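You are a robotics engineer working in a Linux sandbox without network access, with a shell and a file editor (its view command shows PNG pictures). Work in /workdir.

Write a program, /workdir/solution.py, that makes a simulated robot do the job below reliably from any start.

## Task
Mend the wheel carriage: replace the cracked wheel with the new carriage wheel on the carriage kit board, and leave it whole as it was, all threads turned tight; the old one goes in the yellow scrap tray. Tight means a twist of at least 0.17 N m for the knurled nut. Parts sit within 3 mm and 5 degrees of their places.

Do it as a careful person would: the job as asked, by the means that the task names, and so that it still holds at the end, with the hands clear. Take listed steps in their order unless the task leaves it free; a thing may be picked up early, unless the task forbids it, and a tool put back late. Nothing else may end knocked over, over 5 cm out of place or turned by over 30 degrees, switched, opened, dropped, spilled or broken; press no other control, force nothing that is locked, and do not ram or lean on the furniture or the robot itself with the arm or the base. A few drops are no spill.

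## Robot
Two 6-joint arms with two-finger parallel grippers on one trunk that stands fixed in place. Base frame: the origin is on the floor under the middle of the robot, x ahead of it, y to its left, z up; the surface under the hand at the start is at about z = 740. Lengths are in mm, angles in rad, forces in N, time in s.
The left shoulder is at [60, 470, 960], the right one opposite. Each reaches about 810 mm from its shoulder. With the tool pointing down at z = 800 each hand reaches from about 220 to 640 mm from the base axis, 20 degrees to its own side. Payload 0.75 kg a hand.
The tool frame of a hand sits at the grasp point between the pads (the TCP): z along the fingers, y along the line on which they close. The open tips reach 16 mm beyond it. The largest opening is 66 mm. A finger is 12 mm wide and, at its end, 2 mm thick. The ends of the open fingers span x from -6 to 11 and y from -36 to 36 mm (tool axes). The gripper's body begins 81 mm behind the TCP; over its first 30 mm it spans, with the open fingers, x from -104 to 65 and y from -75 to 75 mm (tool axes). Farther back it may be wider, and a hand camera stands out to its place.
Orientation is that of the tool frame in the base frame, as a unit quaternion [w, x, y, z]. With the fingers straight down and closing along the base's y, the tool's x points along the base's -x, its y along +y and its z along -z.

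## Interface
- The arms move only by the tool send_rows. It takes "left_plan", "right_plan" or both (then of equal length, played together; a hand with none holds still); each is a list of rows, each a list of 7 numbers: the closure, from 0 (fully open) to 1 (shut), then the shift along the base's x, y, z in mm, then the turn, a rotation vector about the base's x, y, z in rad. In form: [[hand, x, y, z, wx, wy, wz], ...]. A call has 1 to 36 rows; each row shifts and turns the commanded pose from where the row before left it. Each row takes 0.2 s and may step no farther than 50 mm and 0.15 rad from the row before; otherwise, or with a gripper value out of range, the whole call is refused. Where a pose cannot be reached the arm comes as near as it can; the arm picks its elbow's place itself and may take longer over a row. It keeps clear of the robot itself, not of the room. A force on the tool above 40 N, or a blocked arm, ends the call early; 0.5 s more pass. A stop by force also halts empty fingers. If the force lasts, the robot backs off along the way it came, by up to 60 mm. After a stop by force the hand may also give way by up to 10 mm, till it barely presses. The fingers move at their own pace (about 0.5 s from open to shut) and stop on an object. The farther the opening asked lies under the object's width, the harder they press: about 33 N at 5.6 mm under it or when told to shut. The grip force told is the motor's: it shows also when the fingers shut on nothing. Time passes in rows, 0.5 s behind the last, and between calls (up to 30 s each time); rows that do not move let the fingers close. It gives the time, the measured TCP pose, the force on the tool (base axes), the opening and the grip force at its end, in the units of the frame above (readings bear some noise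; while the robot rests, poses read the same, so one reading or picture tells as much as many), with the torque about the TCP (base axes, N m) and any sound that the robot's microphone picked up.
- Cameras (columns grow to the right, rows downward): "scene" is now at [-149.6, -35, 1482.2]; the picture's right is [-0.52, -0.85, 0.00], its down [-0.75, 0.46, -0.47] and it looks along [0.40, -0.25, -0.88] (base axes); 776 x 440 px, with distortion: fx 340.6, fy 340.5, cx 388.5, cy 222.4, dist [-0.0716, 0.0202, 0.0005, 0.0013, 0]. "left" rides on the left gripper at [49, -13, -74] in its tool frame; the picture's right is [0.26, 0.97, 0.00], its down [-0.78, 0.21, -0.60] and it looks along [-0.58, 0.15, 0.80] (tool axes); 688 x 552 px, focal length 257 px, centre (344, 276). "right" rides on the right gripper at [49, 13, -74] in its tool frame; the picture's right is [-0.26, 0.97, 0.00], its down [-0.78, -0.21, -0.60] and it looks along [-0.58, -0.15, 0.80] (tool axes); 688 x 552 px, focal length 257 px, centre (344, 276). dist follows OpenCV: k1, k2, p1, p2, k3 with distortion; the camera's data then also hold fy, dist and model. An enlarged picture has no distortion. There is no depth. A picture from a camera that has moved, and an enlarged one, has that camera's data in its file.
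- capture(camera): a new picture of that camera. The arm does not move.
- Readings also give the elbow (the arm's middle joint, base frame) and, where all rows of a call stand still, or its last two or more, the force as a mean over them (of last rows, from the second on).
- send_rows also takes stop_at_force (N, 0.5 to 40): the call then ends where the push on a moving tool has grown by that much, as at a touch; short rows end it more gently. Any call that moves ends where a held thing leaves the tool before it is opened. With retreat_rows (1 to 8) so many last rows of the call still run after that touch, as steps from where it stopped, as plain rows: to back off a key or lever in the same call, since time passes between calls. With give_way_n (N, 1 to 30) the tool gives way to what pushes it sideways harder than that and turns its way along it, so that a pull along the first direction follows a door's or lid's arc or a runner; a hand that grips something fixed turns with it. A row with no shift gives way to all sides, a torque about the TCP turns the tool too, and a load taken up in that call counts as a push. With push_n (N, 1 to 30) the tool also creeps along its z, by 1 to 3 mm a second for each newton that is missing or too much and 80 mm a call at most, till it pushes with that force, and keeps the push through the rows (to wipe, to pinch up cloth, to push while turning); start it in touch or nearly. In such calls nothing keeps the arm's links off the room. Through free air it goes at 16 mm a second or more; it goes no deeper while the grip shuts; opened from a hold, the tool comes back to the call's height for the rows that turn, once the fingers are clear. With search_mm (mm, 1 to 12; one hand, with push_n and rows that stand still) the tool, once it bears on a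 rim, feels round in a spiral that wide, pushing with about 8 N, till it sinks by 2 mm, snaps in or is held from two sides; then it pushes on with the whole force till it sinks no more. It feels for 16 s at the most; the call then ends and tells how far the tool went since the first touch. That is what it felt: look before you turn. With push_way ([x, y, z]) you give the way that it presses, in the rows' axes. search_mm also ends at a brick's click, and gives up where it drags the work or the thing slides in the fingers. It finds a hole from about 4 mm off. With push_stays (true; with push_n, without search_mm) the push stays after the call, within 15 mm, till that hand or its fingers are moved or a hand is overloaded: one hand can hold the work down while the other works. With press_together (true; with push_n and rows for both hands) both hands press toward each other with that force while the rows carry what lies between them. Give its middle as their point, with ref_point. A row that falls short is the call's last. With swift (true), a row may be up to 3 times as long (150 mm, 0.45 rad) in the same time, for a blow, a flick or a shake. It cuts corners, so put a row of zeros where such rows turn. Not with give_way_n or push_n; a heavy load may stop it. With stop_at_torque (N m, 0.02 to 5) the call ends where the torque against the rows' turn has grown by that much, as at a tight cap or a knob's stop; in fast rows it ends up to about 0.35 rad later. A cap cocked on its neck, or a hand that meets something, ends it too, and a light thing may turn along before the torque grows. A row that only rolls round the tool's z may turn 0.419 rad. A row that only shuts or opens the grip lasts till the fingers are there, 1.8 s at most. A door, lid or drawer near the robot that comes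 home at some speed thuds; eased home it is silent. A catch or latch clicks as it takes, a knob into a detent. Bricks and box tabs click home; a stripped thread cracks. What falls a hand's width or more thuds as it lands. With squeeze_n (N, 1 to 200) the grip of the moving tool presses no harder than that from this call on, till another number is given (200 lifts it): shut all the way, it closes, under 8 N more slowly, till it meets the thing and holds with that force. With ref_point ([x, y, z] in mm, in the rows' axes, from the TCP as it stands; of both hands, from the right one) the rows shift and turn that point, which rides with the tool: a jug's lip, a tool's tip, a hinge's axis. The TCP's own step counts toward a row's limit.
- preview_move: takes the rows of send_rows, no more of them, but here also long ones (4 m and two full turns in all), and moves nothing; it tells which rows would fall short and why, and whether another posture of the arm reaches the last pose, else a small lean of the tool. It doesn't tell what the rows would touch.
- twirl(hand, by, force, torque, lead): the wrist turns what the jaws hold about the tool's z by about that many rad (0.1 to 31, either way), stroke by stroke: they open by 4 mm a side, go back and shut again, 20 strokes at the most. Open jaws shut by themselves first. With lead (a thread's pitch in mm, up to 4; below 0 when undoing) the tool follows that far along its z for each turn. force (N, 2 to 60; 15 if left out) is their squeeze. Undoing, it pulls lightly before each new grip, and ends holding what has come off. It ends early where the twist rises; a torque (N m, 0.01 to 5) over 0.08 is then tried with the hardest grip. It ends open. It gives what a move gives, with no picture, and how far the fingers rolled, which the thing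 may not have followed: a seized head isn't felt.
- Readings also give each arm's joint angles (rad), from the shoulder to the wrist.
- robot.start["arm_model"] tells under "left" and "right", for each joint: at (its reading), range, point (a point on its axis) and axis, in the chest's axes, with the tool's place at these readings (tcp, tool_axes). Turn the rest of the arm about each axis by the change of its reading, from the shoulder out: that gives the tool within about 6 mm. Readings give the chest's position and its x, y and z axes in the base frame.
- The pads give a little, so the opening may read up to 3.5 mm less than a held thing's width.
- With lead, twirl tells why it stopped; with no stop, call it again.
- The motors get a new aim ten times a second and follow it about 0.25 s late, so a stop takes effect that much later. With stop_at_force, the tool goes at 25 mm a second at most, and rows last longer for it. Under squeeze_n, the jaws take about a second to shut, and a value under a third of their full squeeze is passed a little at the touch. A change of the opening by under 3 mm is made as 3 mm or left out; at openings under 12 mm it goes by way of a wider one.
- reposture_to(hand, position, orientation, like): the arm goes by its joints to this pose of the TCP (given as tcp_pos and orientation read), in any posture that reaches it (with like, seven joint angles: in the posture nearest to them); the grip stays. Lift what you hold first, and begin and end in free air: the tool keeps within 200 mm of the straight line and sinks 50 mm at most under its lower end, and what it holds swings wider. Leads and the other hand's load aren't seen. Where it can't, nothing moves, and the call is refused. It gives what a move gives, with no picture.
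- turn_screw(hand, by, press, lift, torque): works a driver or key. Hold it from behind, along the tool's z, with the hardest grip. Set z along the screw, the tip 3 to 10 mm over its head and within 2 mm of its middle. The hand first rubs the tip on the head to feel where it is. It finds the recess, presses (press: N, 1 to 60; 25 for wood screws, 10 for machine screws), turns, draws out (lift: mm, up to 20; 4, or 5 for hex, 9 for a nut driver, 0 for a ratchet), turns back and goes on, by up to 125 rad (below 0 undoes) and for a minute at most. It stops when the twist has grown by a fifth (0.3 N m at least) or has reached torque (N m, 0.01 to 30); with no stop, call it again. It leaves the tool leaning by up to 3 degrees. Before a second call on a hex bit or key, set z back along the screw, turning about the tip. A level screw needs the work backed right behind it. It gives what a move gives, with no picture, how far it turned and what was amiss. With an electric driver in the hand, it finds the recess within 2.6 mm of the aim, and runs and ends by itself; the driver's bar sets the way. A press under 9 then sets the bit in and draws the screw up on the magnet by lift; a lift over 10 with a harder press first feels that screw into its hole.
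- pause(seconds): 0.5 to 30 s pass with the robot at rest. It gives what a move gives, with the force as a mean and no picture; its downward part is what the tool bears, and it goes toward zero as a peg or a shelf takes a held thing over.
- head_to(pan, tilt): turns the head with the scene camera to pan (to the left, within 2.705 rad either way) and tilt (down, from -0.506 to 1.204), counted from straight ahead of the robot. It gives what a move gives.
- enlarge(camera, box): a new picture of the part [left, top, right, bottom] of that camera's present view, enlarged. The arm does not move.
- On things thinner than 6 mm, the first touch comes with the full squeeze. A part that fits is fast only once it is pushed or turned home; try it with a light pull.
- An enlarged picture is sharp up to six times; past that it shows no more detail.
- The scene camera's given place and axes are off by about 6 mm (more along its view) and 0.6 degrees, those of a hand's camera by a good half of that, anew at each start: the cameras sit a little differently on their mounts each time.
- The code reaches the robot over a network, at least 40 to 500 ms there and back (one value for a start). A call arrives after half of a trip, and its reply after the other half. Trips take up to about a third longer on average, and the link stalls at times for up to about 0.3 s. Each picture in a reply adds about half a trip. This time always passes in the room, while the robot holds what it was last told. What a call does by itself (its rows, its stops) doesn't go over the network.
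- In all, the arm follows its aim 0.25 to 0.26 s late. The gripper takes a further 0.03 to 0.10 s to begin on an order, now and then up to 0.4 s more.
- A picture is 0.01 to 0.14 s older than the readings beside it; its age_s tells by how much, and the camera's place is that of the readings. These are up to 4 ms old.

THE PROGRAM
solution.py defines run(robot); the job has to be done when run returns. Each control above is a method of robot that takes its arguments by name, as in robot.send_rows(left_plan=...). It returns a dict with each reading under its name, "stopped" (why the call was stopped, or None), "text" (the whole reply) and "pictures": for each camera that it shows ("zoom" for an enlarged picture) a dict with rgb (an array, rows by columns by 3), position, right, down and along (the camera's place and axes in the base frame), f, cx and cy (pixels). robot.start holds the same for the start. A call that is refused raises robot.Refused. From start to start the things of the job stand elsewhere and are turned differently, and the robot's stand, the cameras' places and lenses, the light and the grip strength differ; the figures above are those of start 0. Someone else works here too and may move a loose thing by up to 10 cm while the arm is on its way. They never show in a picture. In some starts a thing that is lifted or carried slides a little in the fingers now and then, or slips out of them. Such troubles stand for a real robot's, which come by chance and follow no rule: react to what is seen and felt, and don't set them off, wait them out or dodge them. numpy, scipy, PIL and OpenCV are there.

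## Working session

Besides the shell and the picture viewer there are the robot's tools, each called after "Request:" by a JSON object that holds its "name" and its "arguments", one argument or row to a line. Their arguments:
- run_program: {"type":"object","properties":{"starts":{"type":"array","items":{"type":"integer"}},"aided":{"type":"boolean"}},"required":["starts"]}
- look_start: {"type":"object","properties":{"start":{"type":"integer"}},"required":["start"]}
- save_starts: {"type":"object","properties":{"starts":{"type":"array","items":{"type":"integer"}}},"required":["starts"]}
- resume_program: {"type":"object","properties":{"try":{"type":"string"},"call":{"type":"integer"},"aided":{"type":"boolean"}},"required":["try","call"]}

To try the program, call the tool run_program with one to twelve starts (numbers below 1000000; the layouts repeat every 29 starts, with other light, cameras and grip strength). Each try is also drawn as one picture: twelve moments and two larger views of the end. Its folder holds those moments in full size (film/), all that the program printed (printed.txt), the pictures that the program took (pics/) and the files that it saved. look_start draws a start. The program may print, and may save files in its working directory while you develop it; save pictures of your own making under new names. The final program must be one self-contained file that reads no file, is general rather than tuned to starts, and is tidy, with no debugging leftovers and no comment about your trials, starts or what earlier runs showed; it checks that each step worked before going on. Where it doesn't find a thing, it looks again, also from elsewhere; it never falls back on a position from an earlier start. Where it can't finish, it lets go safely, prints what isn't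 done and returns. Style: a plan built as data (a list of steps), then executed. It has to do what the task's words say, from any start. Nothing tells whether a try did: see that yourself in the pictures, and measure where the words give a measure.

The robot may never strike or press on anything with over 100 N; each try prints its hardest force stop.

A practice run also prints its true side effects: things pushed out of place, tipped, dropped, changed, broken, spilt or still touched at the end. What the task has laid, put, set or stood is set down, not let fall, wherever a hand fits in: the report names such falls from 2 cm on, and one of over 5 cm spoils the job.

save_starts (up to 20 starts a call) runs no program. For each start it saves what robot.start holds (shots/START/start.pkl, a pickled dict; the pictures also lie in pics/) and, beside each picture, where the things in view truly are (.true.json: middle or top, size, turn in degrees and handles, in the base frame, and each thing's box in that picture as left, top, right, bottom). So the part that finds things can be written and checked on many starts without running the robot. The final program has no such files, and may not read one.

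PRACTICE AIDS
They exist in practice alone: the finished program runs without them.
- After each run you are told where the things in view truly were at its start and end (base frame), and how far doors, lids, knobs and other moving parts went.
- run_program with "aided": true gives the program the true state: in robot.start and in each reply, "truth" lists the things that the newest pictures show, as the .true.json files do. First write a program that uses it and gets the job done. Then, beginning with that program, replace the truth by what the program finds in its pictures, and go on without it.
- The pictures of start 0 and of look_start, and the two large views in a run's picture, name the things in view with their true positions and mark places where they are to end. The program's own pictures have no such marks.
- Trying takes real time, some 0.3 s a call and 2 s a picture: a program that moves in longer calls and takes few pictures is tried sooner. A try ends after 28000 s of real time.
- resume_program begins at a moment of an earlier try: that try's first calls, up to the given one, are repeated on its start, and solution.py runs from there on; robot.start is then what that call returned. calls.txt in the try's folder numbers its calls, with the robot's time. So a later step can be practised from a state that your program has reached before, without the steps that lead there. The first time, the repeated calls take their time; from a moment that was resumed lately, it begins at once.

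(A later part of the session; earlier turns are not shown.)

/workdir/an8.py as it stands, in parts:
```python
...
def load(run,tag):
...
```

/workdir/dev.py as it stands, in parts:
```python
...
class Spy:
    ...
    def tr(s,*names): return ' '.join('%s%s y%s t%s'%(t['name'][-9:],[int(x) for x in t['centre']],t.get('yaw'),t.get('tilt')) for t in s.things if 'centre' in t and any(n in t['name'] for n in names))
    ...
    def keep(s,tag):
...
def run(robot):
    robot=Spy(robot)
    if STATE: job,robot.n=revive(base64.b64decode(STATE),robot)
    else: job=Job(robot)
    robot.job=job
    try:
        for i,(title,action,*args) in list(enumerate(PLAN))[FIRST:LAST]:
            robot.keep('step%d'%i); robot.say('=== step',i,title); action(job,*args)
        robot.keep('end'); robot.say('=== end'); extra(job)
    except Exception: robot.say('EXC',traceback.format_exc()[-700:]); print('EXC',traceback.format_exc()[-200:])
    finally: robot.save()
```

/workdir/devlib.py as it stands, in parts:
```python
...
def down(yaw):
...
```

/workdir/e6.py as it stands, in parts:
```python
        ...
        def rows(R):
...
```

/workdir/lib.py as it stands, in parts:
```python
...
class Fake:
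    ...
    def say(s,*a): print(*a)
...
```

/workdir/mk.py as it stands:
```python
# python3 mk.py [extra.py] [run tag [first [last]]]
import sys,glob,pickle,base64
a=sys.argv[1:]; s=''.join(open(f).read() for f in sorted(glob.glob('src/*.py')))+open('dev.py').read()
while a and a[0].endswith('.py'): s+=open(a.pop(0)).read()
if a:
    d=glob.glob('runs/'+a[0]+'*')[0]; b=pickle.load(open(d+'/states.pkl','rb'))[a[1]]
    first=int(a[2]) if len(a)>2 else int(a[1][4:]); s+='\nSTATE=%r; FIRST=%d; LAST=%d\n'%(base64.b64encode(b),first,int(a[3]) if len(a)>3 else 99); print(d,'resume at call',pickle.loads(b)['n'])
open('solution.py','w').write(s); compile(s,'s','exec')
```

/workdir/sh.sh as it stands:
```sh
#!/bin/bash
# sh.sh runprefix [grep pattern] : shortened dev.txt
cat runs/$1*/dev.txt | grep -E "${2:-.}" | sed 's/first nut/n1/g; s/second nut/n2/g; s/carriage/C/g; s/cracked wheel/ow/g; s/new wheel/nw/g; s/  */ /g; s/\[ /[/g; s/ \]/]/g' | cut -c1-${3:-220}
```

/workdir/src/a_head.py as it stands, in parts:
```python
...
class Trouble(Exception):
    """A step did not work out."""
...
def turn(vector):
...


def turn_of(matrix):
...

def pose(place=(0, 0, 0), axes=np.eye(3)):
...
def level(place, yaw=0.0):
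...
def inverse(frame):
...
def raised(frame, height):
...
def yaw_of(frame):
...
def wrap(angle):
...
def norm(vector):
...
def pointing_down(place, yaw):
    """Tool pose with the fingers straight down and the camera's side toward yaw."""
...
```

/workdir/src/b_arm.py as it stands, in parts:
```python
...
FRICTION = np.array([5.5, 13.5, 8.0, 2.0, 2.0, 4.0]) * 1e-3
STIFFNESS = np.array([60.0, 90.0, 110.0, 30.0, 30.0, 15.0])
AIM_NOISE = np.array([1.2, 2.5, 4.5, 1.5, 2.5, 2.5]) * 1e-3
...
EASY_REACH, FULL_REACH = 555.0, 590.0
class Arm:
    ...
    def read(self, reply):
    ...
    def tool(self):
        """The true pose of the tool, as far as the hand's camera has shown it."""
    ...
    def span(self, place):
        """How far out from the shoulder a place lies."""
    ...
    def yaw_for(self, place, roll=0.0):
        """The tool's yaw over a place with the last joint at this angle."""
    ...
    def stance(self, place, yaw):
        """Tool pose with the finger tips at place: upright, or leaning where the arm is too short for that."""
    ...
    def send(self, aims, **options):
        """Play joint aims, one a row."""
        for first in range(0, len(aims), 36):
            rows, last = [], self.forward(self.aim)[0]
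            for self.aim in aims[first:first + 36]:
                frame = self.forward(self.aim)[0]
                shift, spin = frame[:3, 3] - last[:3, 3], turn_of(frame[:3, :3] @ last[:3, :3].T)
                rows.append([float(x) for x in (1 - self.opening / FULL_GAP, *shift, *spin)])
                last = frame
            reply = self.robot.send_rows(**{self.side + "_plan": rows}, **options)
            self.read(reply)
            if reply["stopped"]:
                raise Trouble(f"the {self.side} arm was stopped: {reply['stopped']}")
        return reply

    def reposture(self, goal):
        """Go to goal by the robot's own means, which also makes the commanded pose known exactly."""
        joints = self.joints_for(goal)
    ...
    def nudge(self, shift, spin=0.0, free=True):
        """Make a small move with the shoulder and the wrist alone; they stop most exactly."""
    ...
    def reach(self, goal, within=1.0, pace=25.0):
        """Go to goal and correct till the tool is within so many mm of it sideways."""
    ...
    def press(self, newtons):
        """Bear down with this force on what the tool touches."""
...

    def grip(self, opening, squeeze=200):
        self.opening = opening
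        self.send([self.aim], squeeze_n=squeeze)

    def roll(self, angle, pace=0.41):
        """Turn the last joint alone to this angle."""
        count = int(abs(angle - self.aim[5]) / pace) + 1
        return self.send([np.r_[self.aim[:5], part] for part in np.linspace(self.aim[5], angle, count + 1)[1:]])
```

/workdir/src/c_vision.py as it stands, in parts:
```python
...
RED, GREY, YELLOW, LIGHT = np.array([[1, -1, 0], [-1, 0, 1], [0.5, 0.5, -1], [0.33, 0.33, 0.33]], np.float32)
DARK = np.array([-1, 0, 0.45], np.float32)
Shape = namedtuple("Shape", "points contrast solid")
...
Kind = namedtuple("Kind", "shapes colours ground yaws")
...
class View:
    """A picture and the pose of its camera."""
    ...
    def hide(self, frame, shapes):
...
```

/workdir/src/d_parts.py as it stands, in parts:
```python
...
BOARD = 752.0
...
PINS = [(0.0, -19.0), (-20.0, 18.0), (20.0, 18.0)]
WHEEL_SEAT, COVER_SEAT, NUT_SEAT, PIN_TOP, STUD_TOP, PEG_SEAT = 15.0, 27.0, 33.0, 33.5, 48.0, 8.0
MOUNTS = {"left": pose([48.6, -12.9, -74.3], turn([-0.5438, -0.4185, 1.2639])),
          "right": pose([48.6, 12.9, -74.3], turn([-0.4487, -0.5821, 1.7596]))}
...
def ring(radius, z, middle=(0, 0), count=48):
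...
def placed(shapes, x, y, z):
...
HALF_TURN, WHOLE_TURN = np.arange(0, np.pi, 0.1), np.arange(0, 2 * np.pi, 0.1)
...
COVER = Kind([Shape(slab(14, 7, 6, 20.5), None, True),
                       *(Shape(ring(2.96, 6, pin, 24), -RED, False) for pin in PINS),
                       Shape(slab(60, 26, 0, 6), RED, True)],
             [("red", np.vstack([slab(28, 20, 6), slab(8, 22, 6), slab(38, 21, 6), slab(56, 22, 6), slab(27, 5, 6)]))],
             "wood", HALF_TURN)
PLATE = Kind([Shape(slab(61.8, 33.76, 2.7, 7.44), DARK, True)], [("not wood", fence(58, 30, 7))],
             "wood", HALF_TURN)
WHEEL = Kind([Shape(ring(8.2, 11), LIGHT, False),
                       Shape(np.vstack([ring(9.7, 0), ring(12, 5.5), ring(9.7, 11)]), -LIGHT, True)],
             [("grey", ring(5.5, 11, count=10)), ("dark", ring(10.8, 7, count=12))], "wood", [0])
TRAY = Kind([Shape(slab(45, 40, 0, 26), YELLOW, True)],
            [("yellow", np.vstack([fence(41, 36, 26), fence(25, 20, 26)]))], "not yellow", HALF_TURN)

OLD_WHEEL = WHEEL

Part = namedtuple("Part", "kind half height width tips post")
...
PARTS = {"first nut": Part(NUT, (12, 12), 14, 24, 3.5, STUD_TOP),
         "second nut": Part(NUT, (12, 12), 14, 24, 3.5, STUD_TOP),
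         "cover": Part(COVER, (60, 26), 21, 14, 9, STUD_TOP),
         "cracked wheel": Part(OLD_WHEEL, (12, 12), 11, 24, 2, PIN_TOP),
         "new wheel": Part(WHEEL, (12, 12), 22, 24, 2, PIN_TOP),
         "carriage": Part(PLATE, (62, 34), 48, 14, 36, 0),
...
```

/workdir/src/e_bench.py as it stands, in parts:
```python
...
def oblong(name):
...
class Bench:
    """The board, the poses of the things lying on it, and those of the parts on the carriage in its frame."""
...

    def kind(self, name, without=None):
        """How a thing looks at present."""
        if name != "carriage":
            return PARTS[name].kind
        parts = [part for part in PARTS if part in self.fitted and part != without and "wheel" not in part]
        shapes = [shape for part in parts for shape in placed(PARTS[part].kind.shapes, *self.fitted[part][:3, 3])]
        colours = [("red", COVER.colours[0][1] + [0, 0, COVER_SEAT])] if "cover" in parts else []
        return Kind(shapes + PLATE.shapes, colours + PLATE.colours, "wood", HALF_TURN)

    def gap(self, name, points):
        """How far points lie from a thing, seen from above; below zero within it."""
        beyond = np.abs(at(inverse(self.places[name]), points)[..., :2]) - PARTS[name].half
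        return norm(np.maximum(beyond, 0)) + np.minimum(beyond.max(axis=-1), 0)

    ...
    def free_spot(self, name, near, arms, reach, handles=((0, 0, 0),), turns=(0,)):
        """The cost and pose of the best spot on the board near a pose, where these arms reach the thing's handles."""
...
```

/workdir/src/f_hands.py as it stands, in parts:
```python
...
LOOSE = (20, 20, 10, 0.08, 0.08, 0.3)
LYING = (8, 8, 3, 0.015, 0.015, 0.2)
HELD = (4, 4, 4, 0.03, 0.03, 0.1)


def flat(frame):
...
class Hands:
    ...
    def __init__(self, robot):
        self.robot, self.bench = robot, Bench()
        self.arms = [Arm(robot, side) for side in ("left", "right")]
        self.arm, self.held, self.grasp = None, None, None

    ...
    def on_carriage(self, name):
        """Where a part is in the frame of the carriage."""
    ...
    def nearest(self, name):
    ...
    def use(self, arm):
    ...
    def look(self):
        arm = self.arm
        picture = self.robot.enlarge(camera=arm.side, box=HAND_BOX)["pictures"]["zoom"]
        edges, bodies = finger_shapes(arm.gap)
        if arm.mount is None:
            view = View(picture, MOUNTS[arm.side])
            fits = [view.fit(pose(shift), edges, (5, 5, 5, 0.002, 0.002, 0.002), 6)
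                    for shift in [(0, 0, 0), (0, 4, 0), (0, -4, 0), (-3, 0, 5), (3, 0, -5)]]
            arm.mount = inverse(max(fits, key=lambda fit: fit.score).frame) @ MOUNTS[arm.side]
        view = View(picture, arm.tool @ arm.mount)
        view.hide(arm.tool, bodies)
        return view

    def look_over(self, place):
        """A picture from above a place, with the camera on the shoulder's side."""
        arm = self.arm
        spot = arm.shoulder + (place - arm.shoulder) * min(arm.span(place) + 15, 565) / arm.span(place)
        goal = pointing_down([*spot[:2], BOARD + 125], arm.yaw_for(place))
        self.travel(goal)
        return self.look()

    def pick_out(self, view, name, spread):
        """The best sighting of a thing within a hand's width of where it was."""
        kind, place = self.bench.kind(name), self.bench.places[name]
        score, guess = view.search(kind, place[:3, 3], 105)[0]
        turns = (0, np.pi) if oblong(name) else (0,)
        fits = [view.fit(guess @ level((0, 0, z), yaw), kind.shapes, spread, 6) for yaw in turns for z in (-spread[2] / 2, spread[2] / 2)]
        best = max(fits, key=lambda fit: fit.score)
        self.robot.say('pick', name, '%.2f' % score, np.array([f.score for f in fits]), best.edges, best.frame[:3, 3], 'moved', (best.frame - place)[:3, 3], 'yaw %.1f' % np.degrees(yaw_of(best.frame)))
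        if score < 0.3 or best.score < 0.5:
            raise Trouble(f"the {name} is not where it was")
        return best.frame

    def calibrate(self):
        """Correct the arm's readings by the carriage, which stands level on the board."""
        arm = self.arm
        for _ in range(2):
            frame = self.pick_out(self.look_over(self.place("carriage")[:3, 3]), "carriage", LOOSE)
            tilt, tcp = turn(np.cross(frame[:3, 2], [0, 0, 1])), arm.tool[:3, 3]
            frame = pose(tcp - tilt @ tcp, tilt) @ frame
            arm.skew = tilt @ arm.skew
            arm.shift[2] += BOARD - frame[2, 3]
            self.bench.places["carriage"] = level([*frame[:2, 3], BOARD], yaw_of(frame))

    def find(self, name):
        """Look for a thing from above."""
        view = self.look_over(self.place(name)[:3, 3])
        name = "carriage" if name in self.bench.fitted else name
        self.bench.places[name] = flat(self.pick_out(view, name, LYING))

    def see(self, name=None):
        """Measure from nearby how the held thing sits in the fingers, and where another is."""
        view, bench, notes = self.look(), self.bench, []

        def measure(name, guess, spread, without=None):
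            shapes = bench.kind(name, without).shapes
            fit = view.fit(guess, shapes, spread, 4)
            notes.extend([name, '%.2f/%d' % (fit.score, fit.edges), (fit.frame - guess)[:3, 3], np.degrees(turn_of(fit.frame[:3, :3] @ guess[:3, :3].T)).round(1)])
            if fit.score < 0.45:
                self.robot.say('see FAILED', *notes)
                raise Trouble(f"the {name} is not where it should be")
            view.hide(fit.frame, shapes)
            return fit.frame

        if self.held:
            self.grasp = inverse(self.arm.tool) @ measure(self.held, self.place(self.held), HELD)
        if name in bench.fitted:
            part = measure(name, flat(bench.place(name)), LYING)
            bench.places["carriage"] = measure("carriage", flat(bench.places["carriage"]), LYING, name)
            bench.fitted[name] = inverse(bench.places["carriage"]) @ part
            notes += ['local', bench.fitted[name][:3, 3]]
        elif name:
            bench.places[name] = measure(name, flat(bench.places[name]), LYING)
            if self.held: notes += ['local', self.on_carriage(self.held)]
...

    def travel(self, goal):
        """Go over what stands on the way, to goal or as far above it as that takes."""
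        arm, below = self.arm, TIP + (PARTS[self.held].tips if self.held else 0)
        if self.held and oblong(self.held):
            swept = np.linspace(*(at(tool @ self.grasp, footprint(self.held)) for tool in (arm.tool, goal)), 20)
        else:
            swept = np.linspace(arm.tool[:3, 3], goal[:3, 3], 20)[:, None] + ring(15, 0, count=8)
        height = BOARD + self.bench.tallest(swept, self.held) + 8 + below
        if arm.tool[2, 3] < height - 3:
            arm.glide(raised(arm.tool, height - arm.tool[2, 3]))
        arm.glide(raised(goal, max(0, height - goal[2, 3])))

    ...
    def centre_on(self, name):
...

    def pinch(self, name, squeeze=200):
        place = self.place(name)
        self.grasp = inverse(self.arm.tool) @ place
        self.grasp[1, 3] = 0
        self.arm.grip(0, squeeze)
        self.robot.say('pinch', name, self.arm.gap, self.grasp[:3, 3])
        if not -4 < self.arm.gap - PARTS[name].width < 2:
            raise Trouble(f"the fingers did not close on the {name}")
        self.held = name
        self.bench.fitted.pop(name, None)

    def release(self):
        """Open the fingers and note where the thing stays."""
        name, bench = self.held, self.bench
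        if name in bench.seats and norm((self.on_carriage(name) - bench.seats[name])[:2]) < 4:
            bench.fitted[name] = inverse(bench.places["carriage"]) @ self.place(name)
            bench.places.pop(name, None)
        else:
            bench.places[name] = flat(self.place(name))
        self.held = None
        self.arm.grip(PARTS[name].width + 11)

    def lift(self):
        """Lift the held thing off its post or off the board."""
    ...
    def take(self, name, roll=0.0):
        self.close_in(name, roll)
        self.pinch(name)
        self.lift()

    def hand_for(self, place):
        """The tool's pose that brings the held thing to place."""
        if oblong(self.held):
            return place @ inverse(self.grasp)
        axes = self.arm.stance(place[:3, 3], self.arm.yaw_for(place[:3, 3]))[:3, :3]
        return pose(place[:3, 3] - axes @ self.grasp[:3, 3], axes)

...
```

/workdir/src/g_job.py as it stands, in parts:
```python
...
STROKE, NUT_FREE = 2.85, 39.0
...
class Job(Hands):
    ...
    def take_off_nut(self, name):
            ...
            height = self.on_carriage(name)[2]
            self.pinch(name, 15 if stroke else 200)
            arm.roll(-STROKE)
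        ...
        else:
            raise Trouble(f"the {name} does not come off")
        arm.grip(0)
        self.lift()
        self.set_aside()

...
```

View /workdir/v/a.png

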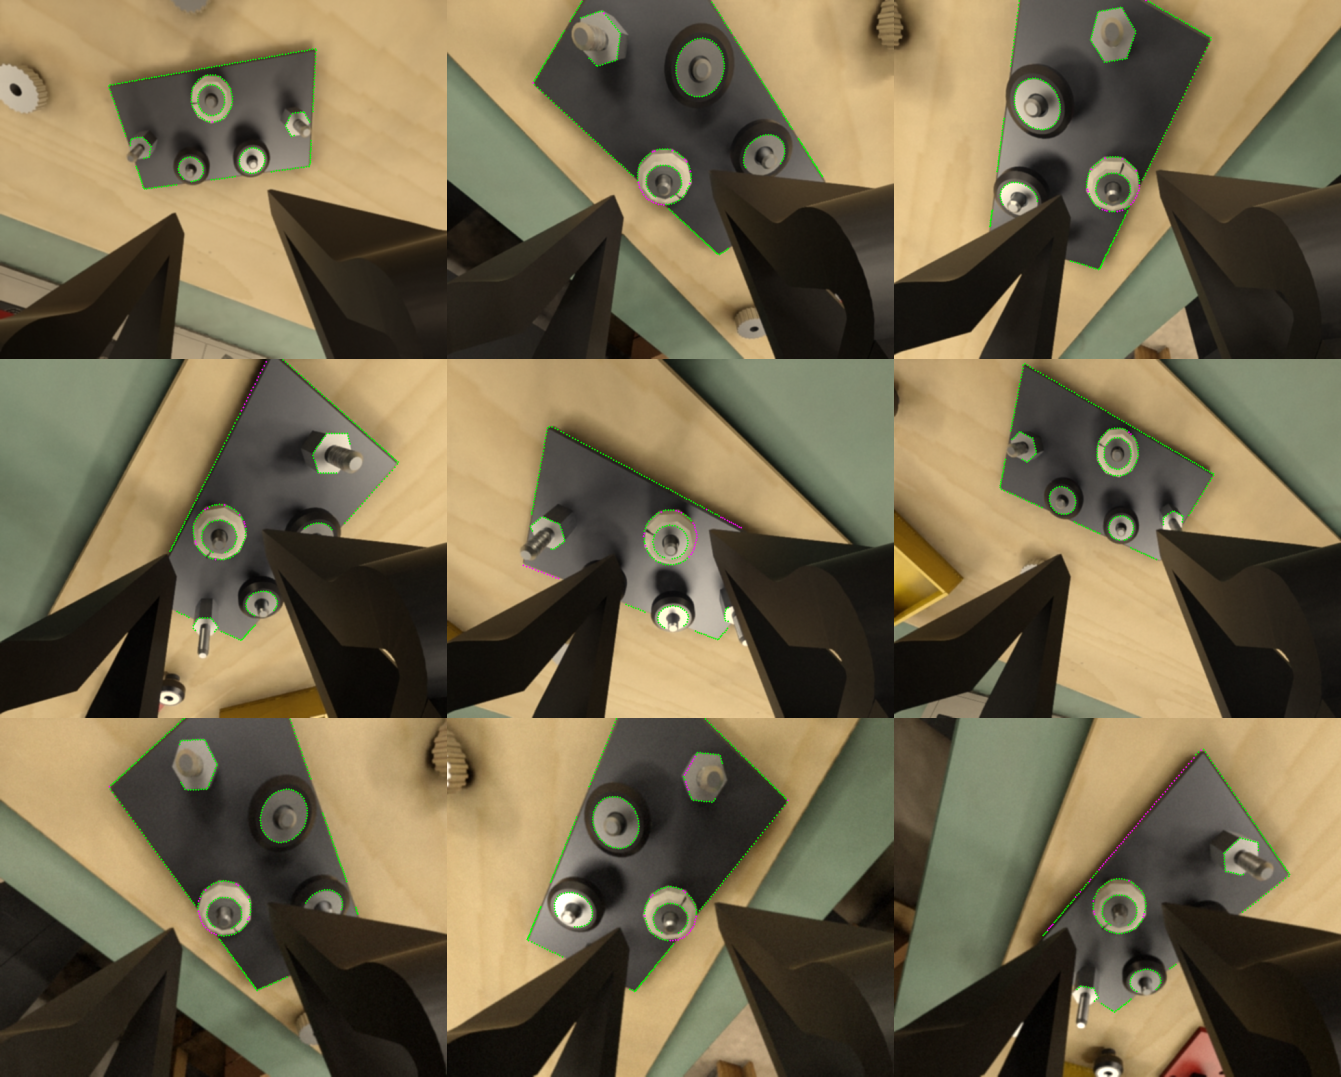

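```bash
cd /workdir && python3 - <<'EOF'
def sub(f,a,b):
    s=open(f).read(); assert a in s,(f,a); open(f,'w').write(s.replace(a,b))
def between(f,a,b,new):
    s=open(f).read(); i=s.index(a); j=s.index(b,i) if b else len(s); open(f,'w').write(s[:i]+new+s[j:])
B,D,E,F,G=['src/'+x for x in('b_arm.py','d_parts.py','e_bench.py','f_hands.py','g_job.py')]
sub(B,"np.array([60.0, 90.0, 110.0, 30.0, 30.0, 15.0])","np.array([200.0, 220.0, 220.0, 80.0, 80.0, 16.0])")
sub(B,'''            if reply["stopped"]:
                raise Trouble(f"the {self.side} arm was stopped: {reply['stopped']}")
        return reply
''','''            if reply["stopped"]:
                self.aim = self.joints.copy()
                if "stop_at_torque" not in options:
                    raise Trouble(f"the {self.side} arm was stopped: {reply['stopped']}")
        return reply
''')
between(B,"    def roll(",None,'''    def roll(self, angle, pace=0.41, **options):
        """Turn the last joint alone to this angle."""
        angles = np.linspace(self.aim[5], angle, int(abs(angle - self.aim[5]) / pace) + 2)[1:]
        return self.send([np.r_[self.aim[:5], part] for part in angles], **options)
''')
between(D,"WHEEL = Kind(","TRAY = Kind",'''TYRE = np.vstack([ring(10.7, 0), ring(11.9, 5.5), ring(10.7, 11)])
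WHEEL = Kind([Shape(ring(8.07, 10.7), LIGHT, False), Shape(TYRE, -LIGHT, True)],
             [("grey", ring(5.5, 11, count=10)), ("dark", ring(10.8, 7, count=12))], "wood", [0])
CRACKED = Kind([Shape(ring(7.55, 11.1), GREY, False), Shape(TYRE, np.array([LIGHT, -DARK]), True)],
               [("grey", ring(5.2, 11, count=10)), ("wood", ring(10, 11, count=12))], "wood", [0])
POSTS = [Shape(np.vstack([ring(3, z, middle, 12) for z in (COVER_SEAT, top)]), None, True)
         for middles, top in ((STUDS, STUD_TOP), (PINS, PIN_TOP)) for middle in middles]
SPACERS = [shape for stud in STUDS for shape in (
    Shape(ring(7.1, COVER_SEAT, stud, 6), LIGHT, False),
    Shape(np.vstack([ring(7.5, z, stud, 12) for z in (7, COVER_SEAT)]), None, True))]
''')
sub(D,"OLD_WHEEL = WHEEL\n",""); sub(D,"OLD_WHEEL","CRACKED")
between(E,"    def kind(","    def gap(",'''    def kind(self, name, blank=None):
        """How a thing looks at present; the blank part of the carriage only hides what is behind it."""
        if name != "carriage":
            return PARTS[name].kind

        def shapes_of(*parts):
            return [shape._replace(contrast=None) if part == blank else shape for part in parts if part in self.fitted
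                    for shape in placed(PARTS[part].kind.shapes, *self.fitted[part][:3, 3])]

        if "cover" in self.fitted:
            return Kind(shapes_of(*NUTS, "cover") + PLATE.shapes,
                        [("red", COVER.colours[0][1] + [0, 0, COVER_SEAT]), *PLATE.colours], "wood", HALF_TURN)
        sound = [pin for pin in PINS if pin != self.seats["cracked wheel"][:2]]
        wheels = [shape for pin in sound for shape in placed(WHEEL.shapes, *pin, WHEEL_SEAT)]
        return Kind(POSTS + SPACERS + wheels + shapes_of("cracked wheel", "new wheel") + PLATE.shapes,
                    PLATE.colours, "wood", HALF_TURN)

''')
open(D,'a').write('NUTS = ("first nut", "second nut")\n')
sub(F,"HELD = (4, 4, 4, 0.03, 0.03, 0.1)\n","HELD = (4, 4, 4, 0.03, 0.03, 0.1)\nON_POST = (0.1, 0.1, 3, 0.005, 0.005, 0.1)\n")
between(F,"        view = View(picture, arm.tool @ arm.mount)","    def pick_out",'''        view = View(picture, arm.tool @ arm.mount)
        view.hide(arm.tool, bodies)
        self.notes = []
        if self.held:
            place = self.measure(view, self.held, self.place(self.held), HELD)
            view.hide(place, PARTS[self.held].kind.shapes if self.held != "carriage" else [])
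            self.grasp = inverse(arm.tool) @ place
        return view

    def measure(self, view, name, guess, spread, blank=None):
        fit = view.fit(guess, self.bench.kind(name, blank).shapes, spread, 4)
        self.notes.extend([name, '%.2f/%d' % (fit.score, fit.edges), (fit.frame - guess)[:3, 3], np.degrees(turn_of(fit.frame[:3, :3] @ guess[:3, :3].T)).round(1)])
        if fit.score < 0.45:
            self.robot.say('see FAILED', *self.notes)
            raise Trouble(f"the {name} is not where it should be")
        return fit.frame

    def overhead(self, place):
        """A pose for looking at a place from above, with the camera on the shoulder's side."""
        arm = self.arm
        spot = arm.shoulder + (place - arm.shoulder) * min(arm.span(place) + 15, 565) / arm.span(place)
        return pointing_down([*spot[:2], BOARD + 125], arm.yaw_for(place))

''')
between(F,"    def calibrate(","    def travel(",'''    def calibrate(self):
        """Correct the arm's readings by two sightings of the carriage, which stands level on the board."""
        arm, tools, frames = self.arm, [], []
        for side in (-40, 40):
            place = self.place("carriage")[:3, 3]
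            self.travel(self.overhead(place + np.cross([0, 0, side / arm.span(place)], place - arm.shoulder)))
            frames.append(self.pick_out(self.look(), "carriage", LOOSE))
            tools.append(arm.tool[:3, 3])
            self.bench.places["carriage"] = level([*frames[-1][:2, 3], BOARD], yaw_of(frames[-1]))
        tilt = turn(np.cross(np.mean(frames, axis=0)[:3, 2], [0, 0, 1]))
        offsets = [tilt @ (frame[:3, 3] - tool) for frame, tool in zip(frames, tools)]
        moved, seen = complex(*(tools[1] - tools[0])[:2]), complex(*(offsets[0] - offsets[1])[:2])
        spin = np.angle(moved / seen) if abs(moved - seen) < 15 else 0.0
        place = tools[1] + turn([0, 0, spin]) @ offsets[1]
        arm.skew = turn([0, 0, spin]) @ tilt @ arm.skew
        arm.shift[2] += BOARD - place[2]
        self.bench.places["carriage"] = level([*place[:2], BOARD], yaw_of(frames[1]) + spin)
        self.robot.say('calibrate', arm.side, np.degrees(turn_of(arm.skew)), arm.shift, abs(moved), abs(seen), place, np.degrees(yaw_of(frames[1]) + spin), self.robot.tr('plate'))

    def find(self, name, stand=None):
        """Look for a thing from overhead or from the pose that stand gives, and follow it if it was moved."""
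        whole = "carriage" if name in self.bench.fitted else name
        for _ in range(3):
            before = self.bench.places[whole]
            self.travel(stand() if stand else self.overhead(self.place(name)[:3, 3]))
            self.bench.places[whole] = flat(self.pick_out(self.look(), whole, LYING))
            if norm((self.bench.places[whole] - before)[:2, 3]) < 25:
                break

    def see(self, name=None):
        """Measure from nearby how the held thing sits in the fingers, and where another is."""
        view, bench = self.look(), self.bench
        if name in bench.fitted:
            blank = None if name == "cover" else name
            carriage = bench.places["carriage"] = self.measure(view, "carriage", flat(bench.places["carriage"]), LYING, blank)
            if blank:
                guess = carriage @ pose((*bench.seats[name][:2], bench.fitted[name][2, 3]))
                bench.fitted[name] = inverse(carriage) @ self.measure(view, name, guess, ON_POST)
            self.notes += ['local', bench.fitted[name][:3, 3]]
        elif name:
            bench.places[name] = self.measure(view, name, flat(bench.places[name]), LYING)
            if self.held: self.notes += ['local', self.on_carriage(self.held)]
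        self.robot.say('see', *self.notes)

''')
sub(F,'''    def pinch(self, name, squeeze=200):
        place = self.place(name)
        self.grasp = inverse(self.arm.tool) @ place
        self.grasp[1, 3] = 0
        self.arm.grip(0, squeeze)
''','''    def pinch(self, name):
        self.grasp = inverse(self.arm.tool) @ self.place(name)
        self.grasp[1, 3] = 0
        self.arm.grip(0)
''')
sub(F,'''        self.bench.fitted.pop(name, None)
''','''        self.bench.fitted.pop(name, None)
        self.bench.places.pop(name, None)
''')
sub(F,'''            bench.places.pop(name, None)
        else:''','''        else:''')
sub(B,'''    def grip(self, opening, squeeze=200):
        self.opening = opening
        self.send([self.aim], squeeze_n=squeeze)''','''    def grip(self, opening):
        self.opening = opening
        self.send([self.aim])''')
sub(F,'''        if name in bench.seats and norm(''','''        if name in bench.seats and norm(''')
between(F,"    def hand_for(",None,'''    def hand_for(self, place, roll=0.0):
        """The tool's pose that brings the held thing to place."""
        if oblong(self.held):
            return place @ inverse(self.grasp)
        axes = self.arm.stance(place[:3, 3], self.arm.yaw_for(place[:3, 3], roll))[:3, :3]
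        return pose(place[:3, 3] - axes @ self.grasp[:3, 3], axes)

    def lower(self, height):
        """Go down till the held thing's foot bears on something at this height."""
        for _ in range(2):
            above = self.place(self.held)[2, 3] - height
            if above > 0.5:
                self.arm.nudge(np.array([0, 0, -above - 1.5]), free=False)

    def put(self, place):
        """Set the held thing down."""
        arm, name = self.arm, self.held
        self.travel(raised(self.hand_for(place), 8))
        self.see()
        arm.reach(raised(self.hand_for(place), 7), 2.5)
        self.lower(place[2, 3])
        self.robot.say('put', name, (self.place(name) - place)[:3, 3], arm.force)
        self.release()
        self.bench.places[name][2, 3] = place[2, 3]
        arm.nudge(np.array([0, 0, 20.0]))
        self.see(name)

    def slip_on(self, height, roll=0.0):
        """Lower the held part over its post till it rests at this height on the carriage."""
        arm, bench, name = self.arm, self.bench, self.held
        post, blind = PARTS[name].post, oblong(name)

        def target(z, aside=0.0):
            return bench.places["carriage"] @ pose(np.r_[bench.seats[name][:2], z] + [0, aside, 0])

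        side = min((-75, 75), key=lambda y: arm.span(target(0, y)[:3, 3])) if blind else 0
        for _ in range(5):
            self.find("carriage", lambda: self.hand_for(target(STUD_TOP + 8, side), roll))
            self.travel(self.hand_for(target(post + 5), roll))
            arm.reach(self.hand_for(target(post + 5), roll), 1.5)
            for _ in range(6):
                self.see(None if blind else "carriage")
                miss = (target(post + 3) - self.place(name))[:3, 3]
                spin = wrap(yaw_of(target(0)) - yaw_of(self.place(name))) * blind
                self.robot.say('miss', miss, '%.2f' % np.degrees(spin))
                if norm(miss[:2]) + 48 * abs(spin) < 0.7:
                    break
                arm.nudge(miss, spin)
            self.lower(bench.places["carriage"][2, 3] + height)
            self.robot.say('lowered', self.on_carriage(name), arm.force)
            if self.on_carriage(name)[2] < post - 4:
                self.see("carriage")
                if abs(self.on_carriage(name)[2] - height) < 2.5:
                    return
            self.lift()
        raise Trouble(f"the {name} does not go on")
''')
sub(F,"        self.robot, self.bench = robot, Bench()","        self.robot, self.bench = robot, Bench()")
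sub(F,'''        name, bench = self.held, self.bench
''','''        name, bench = self.held, self.bench
''')
sub(G,"self.pinch(name, 15 if stroke else 200)","self.pinch(name)"); sub(G,"        arm.grip(0)\n","")
between(G,"\n\nPLAN = ",None,'''
    def pass_to(self, arm):
        """Get the held wheel into that arm's fingers, by way of the board."""
        name = self.held
        if arm is not self.arm:
            self.put(self.bench.free_spot(name, self.place(name), self.arms, FULL_REACH - 8)[1])
            self.use(arm)
            self.take(name)

    def arm_for(self, name, reach):
        return self.worker if self.worker.span(self.place(name)[:3, 3]) < reach else self.nearest(name)

    def scrap_wheel(self):
        name, bench = "cracked wheel", self.bench
        self.use(self.worker)
        self.take(name)
        self.pass_to(self.arm_for("tray", FULL_REACH + 70))

        def floor():
            tray = bench.places["tray"][:3, 3]
            return pose(tray + (self.arm.shoulder - tray) * [1, 1, 0] * 8 / self.arm.span(tray) + [0, 0, TRAY_FLOOR])

        self.find("tray", lambda: self.hand_for(raised(floor(), 36)))
        self.put(floor())

    def fit_wheel(self):
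        name = "new wheel"
        self.use(self.arm_for(name, FULL_REACH))
        self.take(name)
        self.pass_to(self.worker)
        self.slip_on(WHEEL_SEAT)
        self.leave()

    def leave(self):
        name = self.held
        self.release()
        self.arm.nudge(np.array([0, 0, 22.0]))
        self.see(name)

    def put_on_cover(self):
        self.use(self.worker)
        self.take("cover")
        self.slip_on(COVER_SEAT)
        self.release()
        self.bench.fitted["cover"] = pose(self.bench.seats["cover"])
        self.arm.nudge(np.array([0, 0, 22.0]))
        self.see("cover")

    def put_on_nut(self, name):
        arm = self.worker
        self.use(arm)
        self.take(name)
        self.slip_on(NUT_FREE, -STROKE)
        for _ in range(12):
            arm.press(3)
            self.robot.say('pressed', arm.force)
            stopped = arm.roll(STROKE, stop_at_torque=0.1)["stopped"]
            self.robot.say('rolled', arm.joints[5], arm.force, arm.torque)
            arm.press(0)
            self.release()
            arm.roll(-STROKE)
            self.centre_on(name)
            self.robot.say(self.robot.tr('plate', 'nut'))
            if stopped and self.on_carriage(name)[2] < NUT_SEAT + 1:
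                return
            self.pinch(name)
        raise Trouble(f"the {name} does not run down")


PLAN = [("survey the board", Job.survey),
        ("bring the carriage within reach", Job.draw_near),
        ("take off the first nut", Job.take_off_nut, "first nut"),
        ("take off the second nut", Job.take_off_nut, "second nut"),
        ("take off the cover", Job.take_off_cover),
        ("put the cracked wheel in the scrap tray", Job.scrap_wheel),
        ("fit the new wheel", Job.fit_wheel),
        ("put the cover back", Job.put_on_cover),
        ("put the first nut back", Job.put_on_nut, "first nut"),
        ("put the second nut back", Job.put_on_nut, "second nut")]
''')
sub(D,"PEG_SEAT = 15.0, 27.0, 33.0, 33.5, 48.0, 8.0","PEG_SEAT = 15.0, 27.0, 33.0, 33.5, 48.0, 8.0\nTRAY_FLOOR = 4.0")
sub(F,'''        self.bench.places.pop(name, None)
''','''        self.bench.places.pop(name, None)
''')
sub('dev.py',"robot.keep('step%d'%i); robot.say('=== step',i,title); action(job,*args)","robot.keep('step%d'%i); robot.say('=== step',i,title); action(job,*args)")
EOF
grep -n 'places\["carriage"\]' src/f_hands.py | head -3; python3 mk.py && python3 - <<'EOF'
from lib import *
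EOF
```

```text
29:        return at(inverse(self.bench.places["carriage"]), self.place(name)[:3, 3])
58:        bench.places["carriage"] = view.search(bench.kind("carriage"), middle, 350)[0][1]
115:            self.bench.places["carriage"] = level([*frames[-1][:2, 3], BOARD], yaw_of(frames[-1]))
```

Request:
{"name": "run_program", "arguments": {
  "starts": [0,1,16,17],
  "aided": true
}}

```text
start 0: the program ran to its end; ended at 362 s after 181 calls; force stops 0; side effects: none; picture: runs/020_start0/film.png
truly, at the start (base frame, mm): carriage plate middle [438.0, -22.0, 776.0], turned -51.0 degrees; carriage wheel middle [378.0, -207.0, 766.0], turned -88.0 degrees; carriage cover middle [438.0, -22.0, 789.0], turned -51.0 degrees; knurled nut middle [408.0, 16.0, 792.0], turned -51.0 degrees; knurled nut middle [468.0, -59.0, 792.0], turned -51.0 degrees; cracked wheel middle [423.0, -34.0, 772.0], turned -51.0 degrees; yellow scrap tray top [368.0, -298.0, 756.0], turned -124.0 degrees; scrap tray middle [368.0, -298.0, 765.0], turned -124.0 degrees; carriage kit board middle [412.0, -65.0, 752.0], turned -88.0 degrees
truly, at the end (base frame, mm): carriage plate middle [398.0, -58.0, 776.0], turned -48.0 degrees; carriage wheel middle [398.0, -31.0, 772.0], turned -48.0 degrees; carriage wheel middle [424.0, -61.0, 772.0], turned -48.0 degrees; carriage wheel middle [378.0, -207.0, 766.0], turned -88.0 degrees; carriage cover middle [494.0, -173.0, 762.0], turned -94.0 degrees; knurled nut middle [339.0, -102.0, 759.0], turned -98.0 degrees; knurled nut middle [431.0, -172.0, 759.0], turned -101.0 degrees; cracked wheel middle [384.0, -70.0, 772.0], turned -48.0 degrees; yellow scrap tray top [368.0, -298.0, 756.0], turned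 -124.0 degrees; carriage kit board middle [412.0, -65.0, 752.0], turned -88.0 degrees; scrap tray middle [368.0, -298.0, 765.0], turned -124.0 degrees; leaflet middle [725.0, 0.0, 873.0], turned -90.0 degrees
EXC ~~~~~^^^^^^^^^^^^^^^^^^^^^^^^^^^^
  File "solution.py", line 676, in measure
    raise Trouble(f"the {name} is not where it should be")
<run_path>.Trouble: the cracked wheel is not where it should be

start 1: the program ran to its end; ended at 237 s after 126 calls; force stops 0; side effects: vc nut is still touched; picture: runs/020_start1/film.png
truly, at the start (base frame, mm): carriage plate middle [435.0, 79.0, 776.0], turned -114.0 degrees; carriage wheel middle [470.0, -133.0, 766.0], turned -86.0 degrees; carriage cover middle [435.0, 79.0, 789.0], turned -114.0 degrees; knurled nut middle [455.0, 123.0, 792.0], turned -114.0 degrees; knurled nut middle [416.0, 35.0, 792.0], turned -114.0 degrees; cracked wheel middle [418.0, 86.0, 772.0], turned -114.0 degrees; yellow scrap tray top [536.0, -224.0, 756.0], turned -86.0 degrees; carriage kit board middle [501.0, 10.0, 752.0], turned -86.0 degrees; scrap tray middle [536.0, -224.0, 765.0], turned -86.0 degrees
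truly, at the end (base frame, mm): carriage plate middle [373.0, 59.0, 775.0], turned -30.0 degrees; carriage wheel middle [470.0, -133.0, 766.0], turned -86.0 degrees; carriage cover middle [372.0, 59.0, 788.0], turned -30.0 degrees; knurled nut middle [454.0, 193.0, 759.0], turned 173.0 degrees; knurled nut middle [414.0, 34.0, 802.0], turned 8.0 degrees; cracked wheel middle [363.0, 42.0, 771.0], turned -30.0 degrees; yellow scrap tray top [536.0, -224.0, 756.0], turned -86.0 degrees; carriage kit board middle [501.0, 10.0, 752.0], turned -86.0 degrees; scrap tray middle [536.0, -224.0, 765.0], turned -86.0 degrees; leaflet middle [791.0, -69.0, 873.0], turned -89.0 degrees; solder station middle [8.0, -740.0, 918.0], turned 90.0 degrees
EXC ^^^^^^^^^^^^^^^^^^^^^^^^^^^^^^^^^^^^^^
  File "solution.py", line 676, in measure
    raise Trouble(f"the {name} is not where it should be")
<run_path>.Trouble: the carriage is not where it should be

start 16: the program ran to its end; ended at 283 s after 155 calls; force stops 0; side effects: none; picture: runs/020_start16/film.png
truly, at the start (base frame, mm): carriage plate middle [335.0, -125.0, 776.0], turned -80.0 degrees; carriage wheel middle [349.0, -102.0, 772.0], turned -80.0 degrees; carriage wheel middle [356.0, -141.0, 772.0], turned -80.0 degrees; carriage wheel middle [369.0, -252.0, 766.0], turned -89.0 degrees; carriage cover middle [335.0, -125.0, 789.0], turned -80.0 degrees; knurled nut middle [327.0, -78.0, 792.0], turned -80.0 degrees; knurled nut middle [343.0, -172.0, 792.0], turned -80.0 degrees; cracked wheel middle [316.0, -128.0, 772.0], turned -80.0 degrees; yellow scrap tray top [482.0, -238.0, 756.0], turned 64.0 degrees; carriage kit board middle [406.0, -111.0, 752.0], turned -89.0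 degrees; scrap tray middle [482.0, -238.0, 765.0], turned 64.0 degrees; leaflet middle [701.0, 57.0, 873.0], turned -82.0 degrees; microfibre cloth middle [605.0, -609.0, 762.0], its own corners [[598.0, -582.0, 741.0], [566.0, -686.0, 741.0], [697.0, -631.0, 741.0], [665.0, -501.0, 741.0]], 21% lying open
truly, at the end (base frame, mm): carriage plate middle [335.0, -127.0, 776.0], turned -74.0 degrees; carriage wheel middle [347.0, -103.0, 772.0], turned -74.0 degrees; carriage wheel middle [358.0, -141.0, 772.0], turned -74.0 degrees; carriage wheel middle [369.0, -252.0, 766.0], turned -89.0 degrees; carriage cover middle [326.0, -335.0, 762.0], turned -75.0 degrees; knurled nut middle [419.0, -108.0, 759.0], turned -140.0 degrees; knurled nut middle [301.0, -236.0, 759.0], turned -126.0 degrees; cracked wheel middle [317.0, -132.0, 772.0], turned -74.0 degrees; yellow scrap tray top [482.0, -238.0, 756.0], turned 64.0 degrees; carriage kit board middle [406.0, -111.0, 752.0], turned -89.0 degrees; scrap tray middle [482.0, -238.0, 765.0], turned 64.0 degrees; leaflet middle [701.0, 57.0, 873.0], turned -82.0 degrees
EXC ~~~~~^^^^^^^^^^^^^^^^^^^^^^^^^^^^
  File "solution.py", line 676, in measure
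    raise Trouble(f"the {name} is not where it should be")
<run_path>.Trouble: the cracked wheel is not where it should be

start 17: the program ran to its end; ended at 312 s after 175 calls; force stops 0; side effects: none; picture: runs/020_start17/film.png
truly, at the start (base frame, mm): carriage plate middle [407.0, -53.0, 776.0], turned -91.0 degrees; carriage wheel middle [443.0, -189.0, 766.0], turned -90.0 degrees; carriage cover middle [407.0, -53.0, 789.0], turned -91.0 degrees; knurled nut middle [408.0, -5.0, 792.0], turned -91.0 degrees; knurled nut middle [407.0, -101.0, 792.0], turned -91.0 degrees; cracked wheel middle [388.0, -53.0, 772.0], turned -91.0 degrees; yellow scrap tray top [576.0, -6.0, 756.0], turned -4.0 degrees; carriage kit board middle [484.0, -50.0, 752.0], turned -90.0 degrees; scrap tray middle [576.0, -6.0, 765.0], turned -4.0 degrees
truly, at the end (base frame, mm): carriage plate middle [385.0, -72.0, 776.0], turned -92.0 degrees; carriage wheel middle [404.0, -52.0, 772.0], turned -92.0 degrees; carriage wheel middle [402.0, -92.0, 772.0], turned -92.0 degrees; carriage wheel middle [443.0, -189.0, 766.0], turned -90.0 degrees; carriage cover middle [499.0, -193.0, 762.0], turned -92.0 degrees; knurled nut middle [476.0, -87.0, 759.0], turned -149.0 degrees; knurled nut middle [376.0, -184.0, 759.0], turned -142.0 degrees; cracked wheel middle [367.0, -71.0, 772.0], turned -92.0 degrees; yellow scrap tray top [576.0, -6.0, 756.0], turned -4.0 degrees; carriage kit board middle [484.0, -50.0, 752.0], turned -90.0 degrees; scrap tray middle [576.0, -6.0, 765.0], turned -4.0 degrees; leaflet middle [765.0, -37.0, 873.0], turned -91.0 degrees
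EXC ~~~~~^^^^^^^^^^^^^^^^^^^^^^^^^^^^
  File "solution.py", line 676, in measure
    raise Trouble(f"the {name} is not where it should be")
<run_path>.Trouble: the cracked wheel is not where it should be
```

```bash
cd /workdir; for s in 0 16 17; do ./sh.sh 020_start$s/ 2>/dev/null | tail -0; grep -E "calibrate|FAILED" runs/020_start$s/dev.txt | cut -c1-260; done; grep calibrate runs/020_start1/dev.txt; awk '/step 3/,/EXC/' runs/020_start1/dev.txt | grep -v pinch | sed 's/second nut/n2/g; s/carriage/C/g; s/  */ /g' | cut -c1-200
```

```text
8 t14 calibrate right [ 0.41  0.01 -6.41] [ 0.    0.   -0.37] 73.19542335419611 74.0134408064206 [438.35 -23.65 752.37] -51.20766163605517 age plate[438, -22, 776] y-51.0 t0
181 t361 see FAILED carriage 0.82/218 [-0.19  0.83  0.09] [ 0.2 -0.1  0.3] cracked wheel 0.44/47 [-0.01  0.02  0.94] [-0.  -0.  -0.2]
8 t12 calibrate right [ 0.58  0.44 -2.15] [0.   0.   0.86] 71.09803091506825 71.31590704021598 [ 335.36 -123.57  751.14] -80.41361620547426 age plate[335, -125, 776] y-80.0 t0
155 t283 see FAILED carriage 0.65/180 [-0.55  0.02  0.31] [ 0.2  0.1 -0.3] cracked wheel 0.40/52 [ 0.01 -0.01 -0.1 ] [0.  0.  0.2]
8 t13 calibrate right [-0.49 -2.27  4.51] [ 0.    0.   -1.96] 80.59683616619205 80.62319239473642 [407.15 -55.11 753.96] -90.0890194265188 age plate[407, -53, 776] y-91.0 t0
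175 t312 see FAILED carriage 0.68/214 [-0.04 -0.02  0.  ] [-0.3  0.1 -0.1] cracked wheel 0.25/30 [ 0.    0.   -0.03] [0.  0.  0.2]
8 t13 calibrate left [ 2.05 -2.17 -1.14] [ 0.    0.   -1.26] 74.29273181139591 74.34630419379334 [434.48  79.74 753.26] -114.19988008394792 age plate[435, 79, 776] y-114.0 t0
73 t137 === step 3 take off the n2
76 t142 pick C 0.91 [0.72 0.72 0.98 0.98] 417 [435.43 78.7 752.46] moved [ 0.2 0.17 -0.03] yaw -115.0
79 t153 see C 1.00/296 [-0.49 0.03 0.26] [0.2 0.6 0.5] n2 0.95/82 [0.01 0. 0.69] [-0. 0. -0.7] local [48. -0. 33.69]
82 t157 see C 0.95/297 [ 0.25 -0.02 -0.03] [ 0.3 0.6 -0. ] n2 0.92/91 [0.01 0.02 0.02] [-0. 0. -0.6] local [47.97 0. 33.71]
87 t166 see C 0.97/293 [-0.6 -0. 0.2] [0.3 0.7 0.4] n2 0.90/90 [ 0. 0. -0.09] [0. 0. 0.3] local [48. 0. 34.52]
93 t178 see C 0.97/287 [-0.61 -0.67 -0.31] [0.3 0.8 0.3] n2 0.91/88 [0. 0. 0.43] [-0. 0. -1.7] local [48. -0. 35.74]
99 t189 see C 0.94/276 [-0.61 1.24 -0.04] [0.4 0.8 0.6] n2 0.91/90 [-0. -0.03 0.15] [ 0. -0. -0.1] local [48.03 0.01 36.79]
105 t200 see C 0.95/269 [0.26 0.28 0.15] [ 0.6 1.1 -1. ] n2 0.88/84 [-0.01 -0.02 0.17] [ 0. -0.1 0.3] local [48.02 -0.01 37.96]
110 t209 see n2 0.92/65 [-0.67 1.67 -1.2 ] [-0.3 -0.4 -0.1] C 1.00/242 [-1.87 -0.23 -0.31] [0.1 1.2 0. ] local [48.1 -0.68 37.57]
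113 t214 see C 0.94/261 [-0.53 1.31 0.34] [0.6 1.2 0.2] n2 0.81/76 [ 0. -0.05 1.53] [ 0.1 -0.1 2. ] local [48.05 -0.01 39.1 ]
118 t223 see n2 0.83/58 [-0.79 1.25 -2.51] [-0.4 -0.3 -0.2] C 1.00/219 [-6.49 1.4 0.06] [0.1 1. 8.8] local [47.74 -1.15 37.97]
121 t228 see C 0.94/259 [-0.26 -0.35 -0.53] [0.2 1.2 0.2] n2 0.76/74 [ 0. -0.06 1.73] [ 0.1 -0.1 0.2] local [48.06 -0.02 39.71]
126 t236 see FAILED n2 0.87/61 [-0.63 0.66 -1.05] [-0.1 -0.1 0.5] C 0.02/4 [-0.68 0.31 0.04] [-0. 0. 0.7]
126 t236 EXC Traceback (most recent call last):
```

```bash
cd /workdir && cat > lg.py <<'EOF'
import sys,glob,pickle,numpy as np
np.set_printoptions(precision=2,suppress=True,linewidth=220)
d=glob.glob(f'runs/{sys.argv[1]}*')[0]; side=sys.argv[2]
for e in pickle.load(open(d+'/log.pkl','rb')):
    if int(sys.argv[3])<=e['n']<=int(sys.argv[4]):
        if e['call']=='enlarge':
            print(e['n'],'   ',[(t['name'][-5:],[int(x) for x in t['centre']],t['yaw'],t['tilt']) for t in e.get('truth',[]) if 'centre' in t and any(k in t['name'] for k in sys.argv[5:])]); continue
        g=lambda k:e[side+'_'+k]; rows=np.array(e['args'].get(side+'_plan',[[0]*7]))
        print(e['n'],len(rows),'d',rows[:,1:4].sum(0).round(1),'w%.2f'%rows[:,6].sum(),g('tcp_pos'),'F',g('wrist_force'),'T',g('torque')[2],'gap',g('finger_gap'),'roll',g('joint angles')[6])
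EOF
python3 lg.py 020_start1/ left 99 126 plate nut 2>/dev/null || python3 - <<'EOF'
import subprocess,os
os.system("cd /workdir && sed -i \"s#d=glob.glob(f'runs/{sys.argv\\[1\\]}\\*')\\[0\\]#d=sorted(glob.glob(f'runs/{sys.argv[1]}*'),key=len)[0]#\" lg.py && python3 lg.py 020_start1 left 99 126 plate nut")
EOF
```

```text
99     [('plate', [435, 78, 776], -114.0, 0), ('d nut', [454, 193, 759], 173.0, 0), ('d nut', [416, 34, 795], 145.0, 0)]
100 5 d [-0.2  1.   0.9] w0.02 [414.4, 35.2, 810.5] F [-0.7, -0.5, -1.4] T -0.08 gap 34.9 roll -2.834
101 1 d [0. 0. 0.] w0.00 [414.7, 34.9, 810.5] F [5.7, -7.0, 2.5] T -0.11 gap 23.2 roll -2.834
102 14 d [ 0.  0. -0.] w5.67 [414.1, 35.7, 811.5] F [-2.1, 1.6, 2.1] T -0.11 gap 23.1 roll 2.847
103 1 d [0. 0. 0.] w0.00 [414.5, 35.2, 811.7] F [-1.9, 1.5, 0.1] T 0.01 gap 35.1 roll 2.854
104 14 d [-0. -0.  0.] w-5.69 [417.0, 33.4, 811.7] F [4.6, -5.2, 0.5] T 0.05 gap 35.1 roll -2.833
105     [('plate', [434, 78, 776], -114.0, 0), ('d nut', [454, 193, 759], 173.0, 0), ('d nut', [414, 35, 796], 110.0, 0)]
106 6 d [-0.2  0.4  1.1] w0.02 [415.1, 34.2, 813.7] F [0.9, 0.4, 0.2] T -0.07 gap 35.1 roll -2.833
107 1 d [0. 0. 0.] w0.00 [415.9, 34.0, 813.9] F [-0.1, 0.6, -0.8] T -0.06 gap 23.0 roll -2.833
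108 14 d [ 0.  0. -0.] w5.67 [414.0, 32.8, 814.5] F [2.1, -3.4, 1.9] T -0.1 gap 23.0 roll 2.843
109 6 d [-0.7 -2.5  8.8] w-0.01 [413.5, 33.3, 814.6] F [6.9, -7.9, -2.2] T 0.06 gap 23.0 roll 2.845
110     [('plate', [432, 79, 776], -114.0, 0), ('d nut', [454, 193, 759], 173.0, 0), ('d nut', [413, 35, 797], 75.0, 0)]
111 1 d [0. 0. 0.] w0.00 [413.0, 34.0, 814.9] F [2.4, -4.3, -1.4] T -0.01 gap 34.9 roll 2.845
112 14 d [-0. -0.  0.] w-5.68 [414.2, 33.4, 815.6] F [7.1, -6.5, -1.9] T 0.04 gap 34.9 roll -2.834
113     [('plate', [432, 79, 776], -114.0, 0), ('d nut', [454, 193, 759], 173.0, 0), ('d nut', [412, 35, 796], 75.0, 0)]
114 6 d [-1.3  3.3 -7.7] w0.01 [412.3, 36.2, 812.1] F [-2.3, 2.3, -0.2] T -0.04 gap 34.9 roll -2.834
115 1 d [0. 0. 0.] w0.00 [412.2, 36.0, 812.1] F [0.0, -0.1, -0.5] T 0.02 gap 22.5 roll -2.834
116 14 d [ 0.  0. -0.] w5.68 [413.0, 34.7, 813.1] F [0.2, -2.0, 0.4] T -0.14 gap 22.7 roll 2.841
117 6 d [ 0.3 -1.5  6.1] w-0.01 [412.7, 35.3, 813.8] F [3.5, -3.4, -3.6] T 0.03 gap 22.7 roll 2.845
118     [('plate', [425, 81, 776], -105.0, 0), ('d nut', [454, 193, 759], 173.0, 0), ('d nut', [413, 35, 798], 40.0, 0)]
119 1 d [0. 0. 0.] w0.00 [412.2, 35.9, 815.4] F [-3.4, 3.1, -2.3] T -0.01 gap 34.7 roll 2.845
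120 14 d [-0. -0.  0.] w-5.68 [413.1, 34.8, 814.7] F [5.0, -6.1, -1.7] T 0.07 gap 34.7 roll -2.833
121     [('plate', [425, 81, 776], -105.0, 0), ('d nut', [454, 193, 759], 173.0, 0), ('d nut', [413, 35, 797], 40.0, 0)]
122 5 d [-0.   0.3 -5.9] w0.01 [413.3, 34.5, 812.6] F [3.3, -4.0, -0.8] T -0.06 gap 34.7 roll -2.833
123 1 d [0. 0. 0.] w0.00 [413.5, 34.7, 812.6] F [2.1, -2.0, 1.4] T -0.01 gap 22.7 roll -2.831
124 14 d [ 0.  0. -0.] w5.67 [413.9, 34.0, 813.6] F [4.1, -3.7, 1.1] T -0.06 gap 23.0 roll 2.847
125 6 d [ 0.9 -1.   6.5] w-0.01 [413.2, 34.2, 816.9] F [2.4, -3.9, -0.4] T 0.02 gap 23.0 roll 2.854
126     [('plate', [373, 59, 775], -30.0, 3), ('d nut', [454, 193, 759], 173.0, 0), ('d nut', [414, 34, 802], 8.0, 1)]
```

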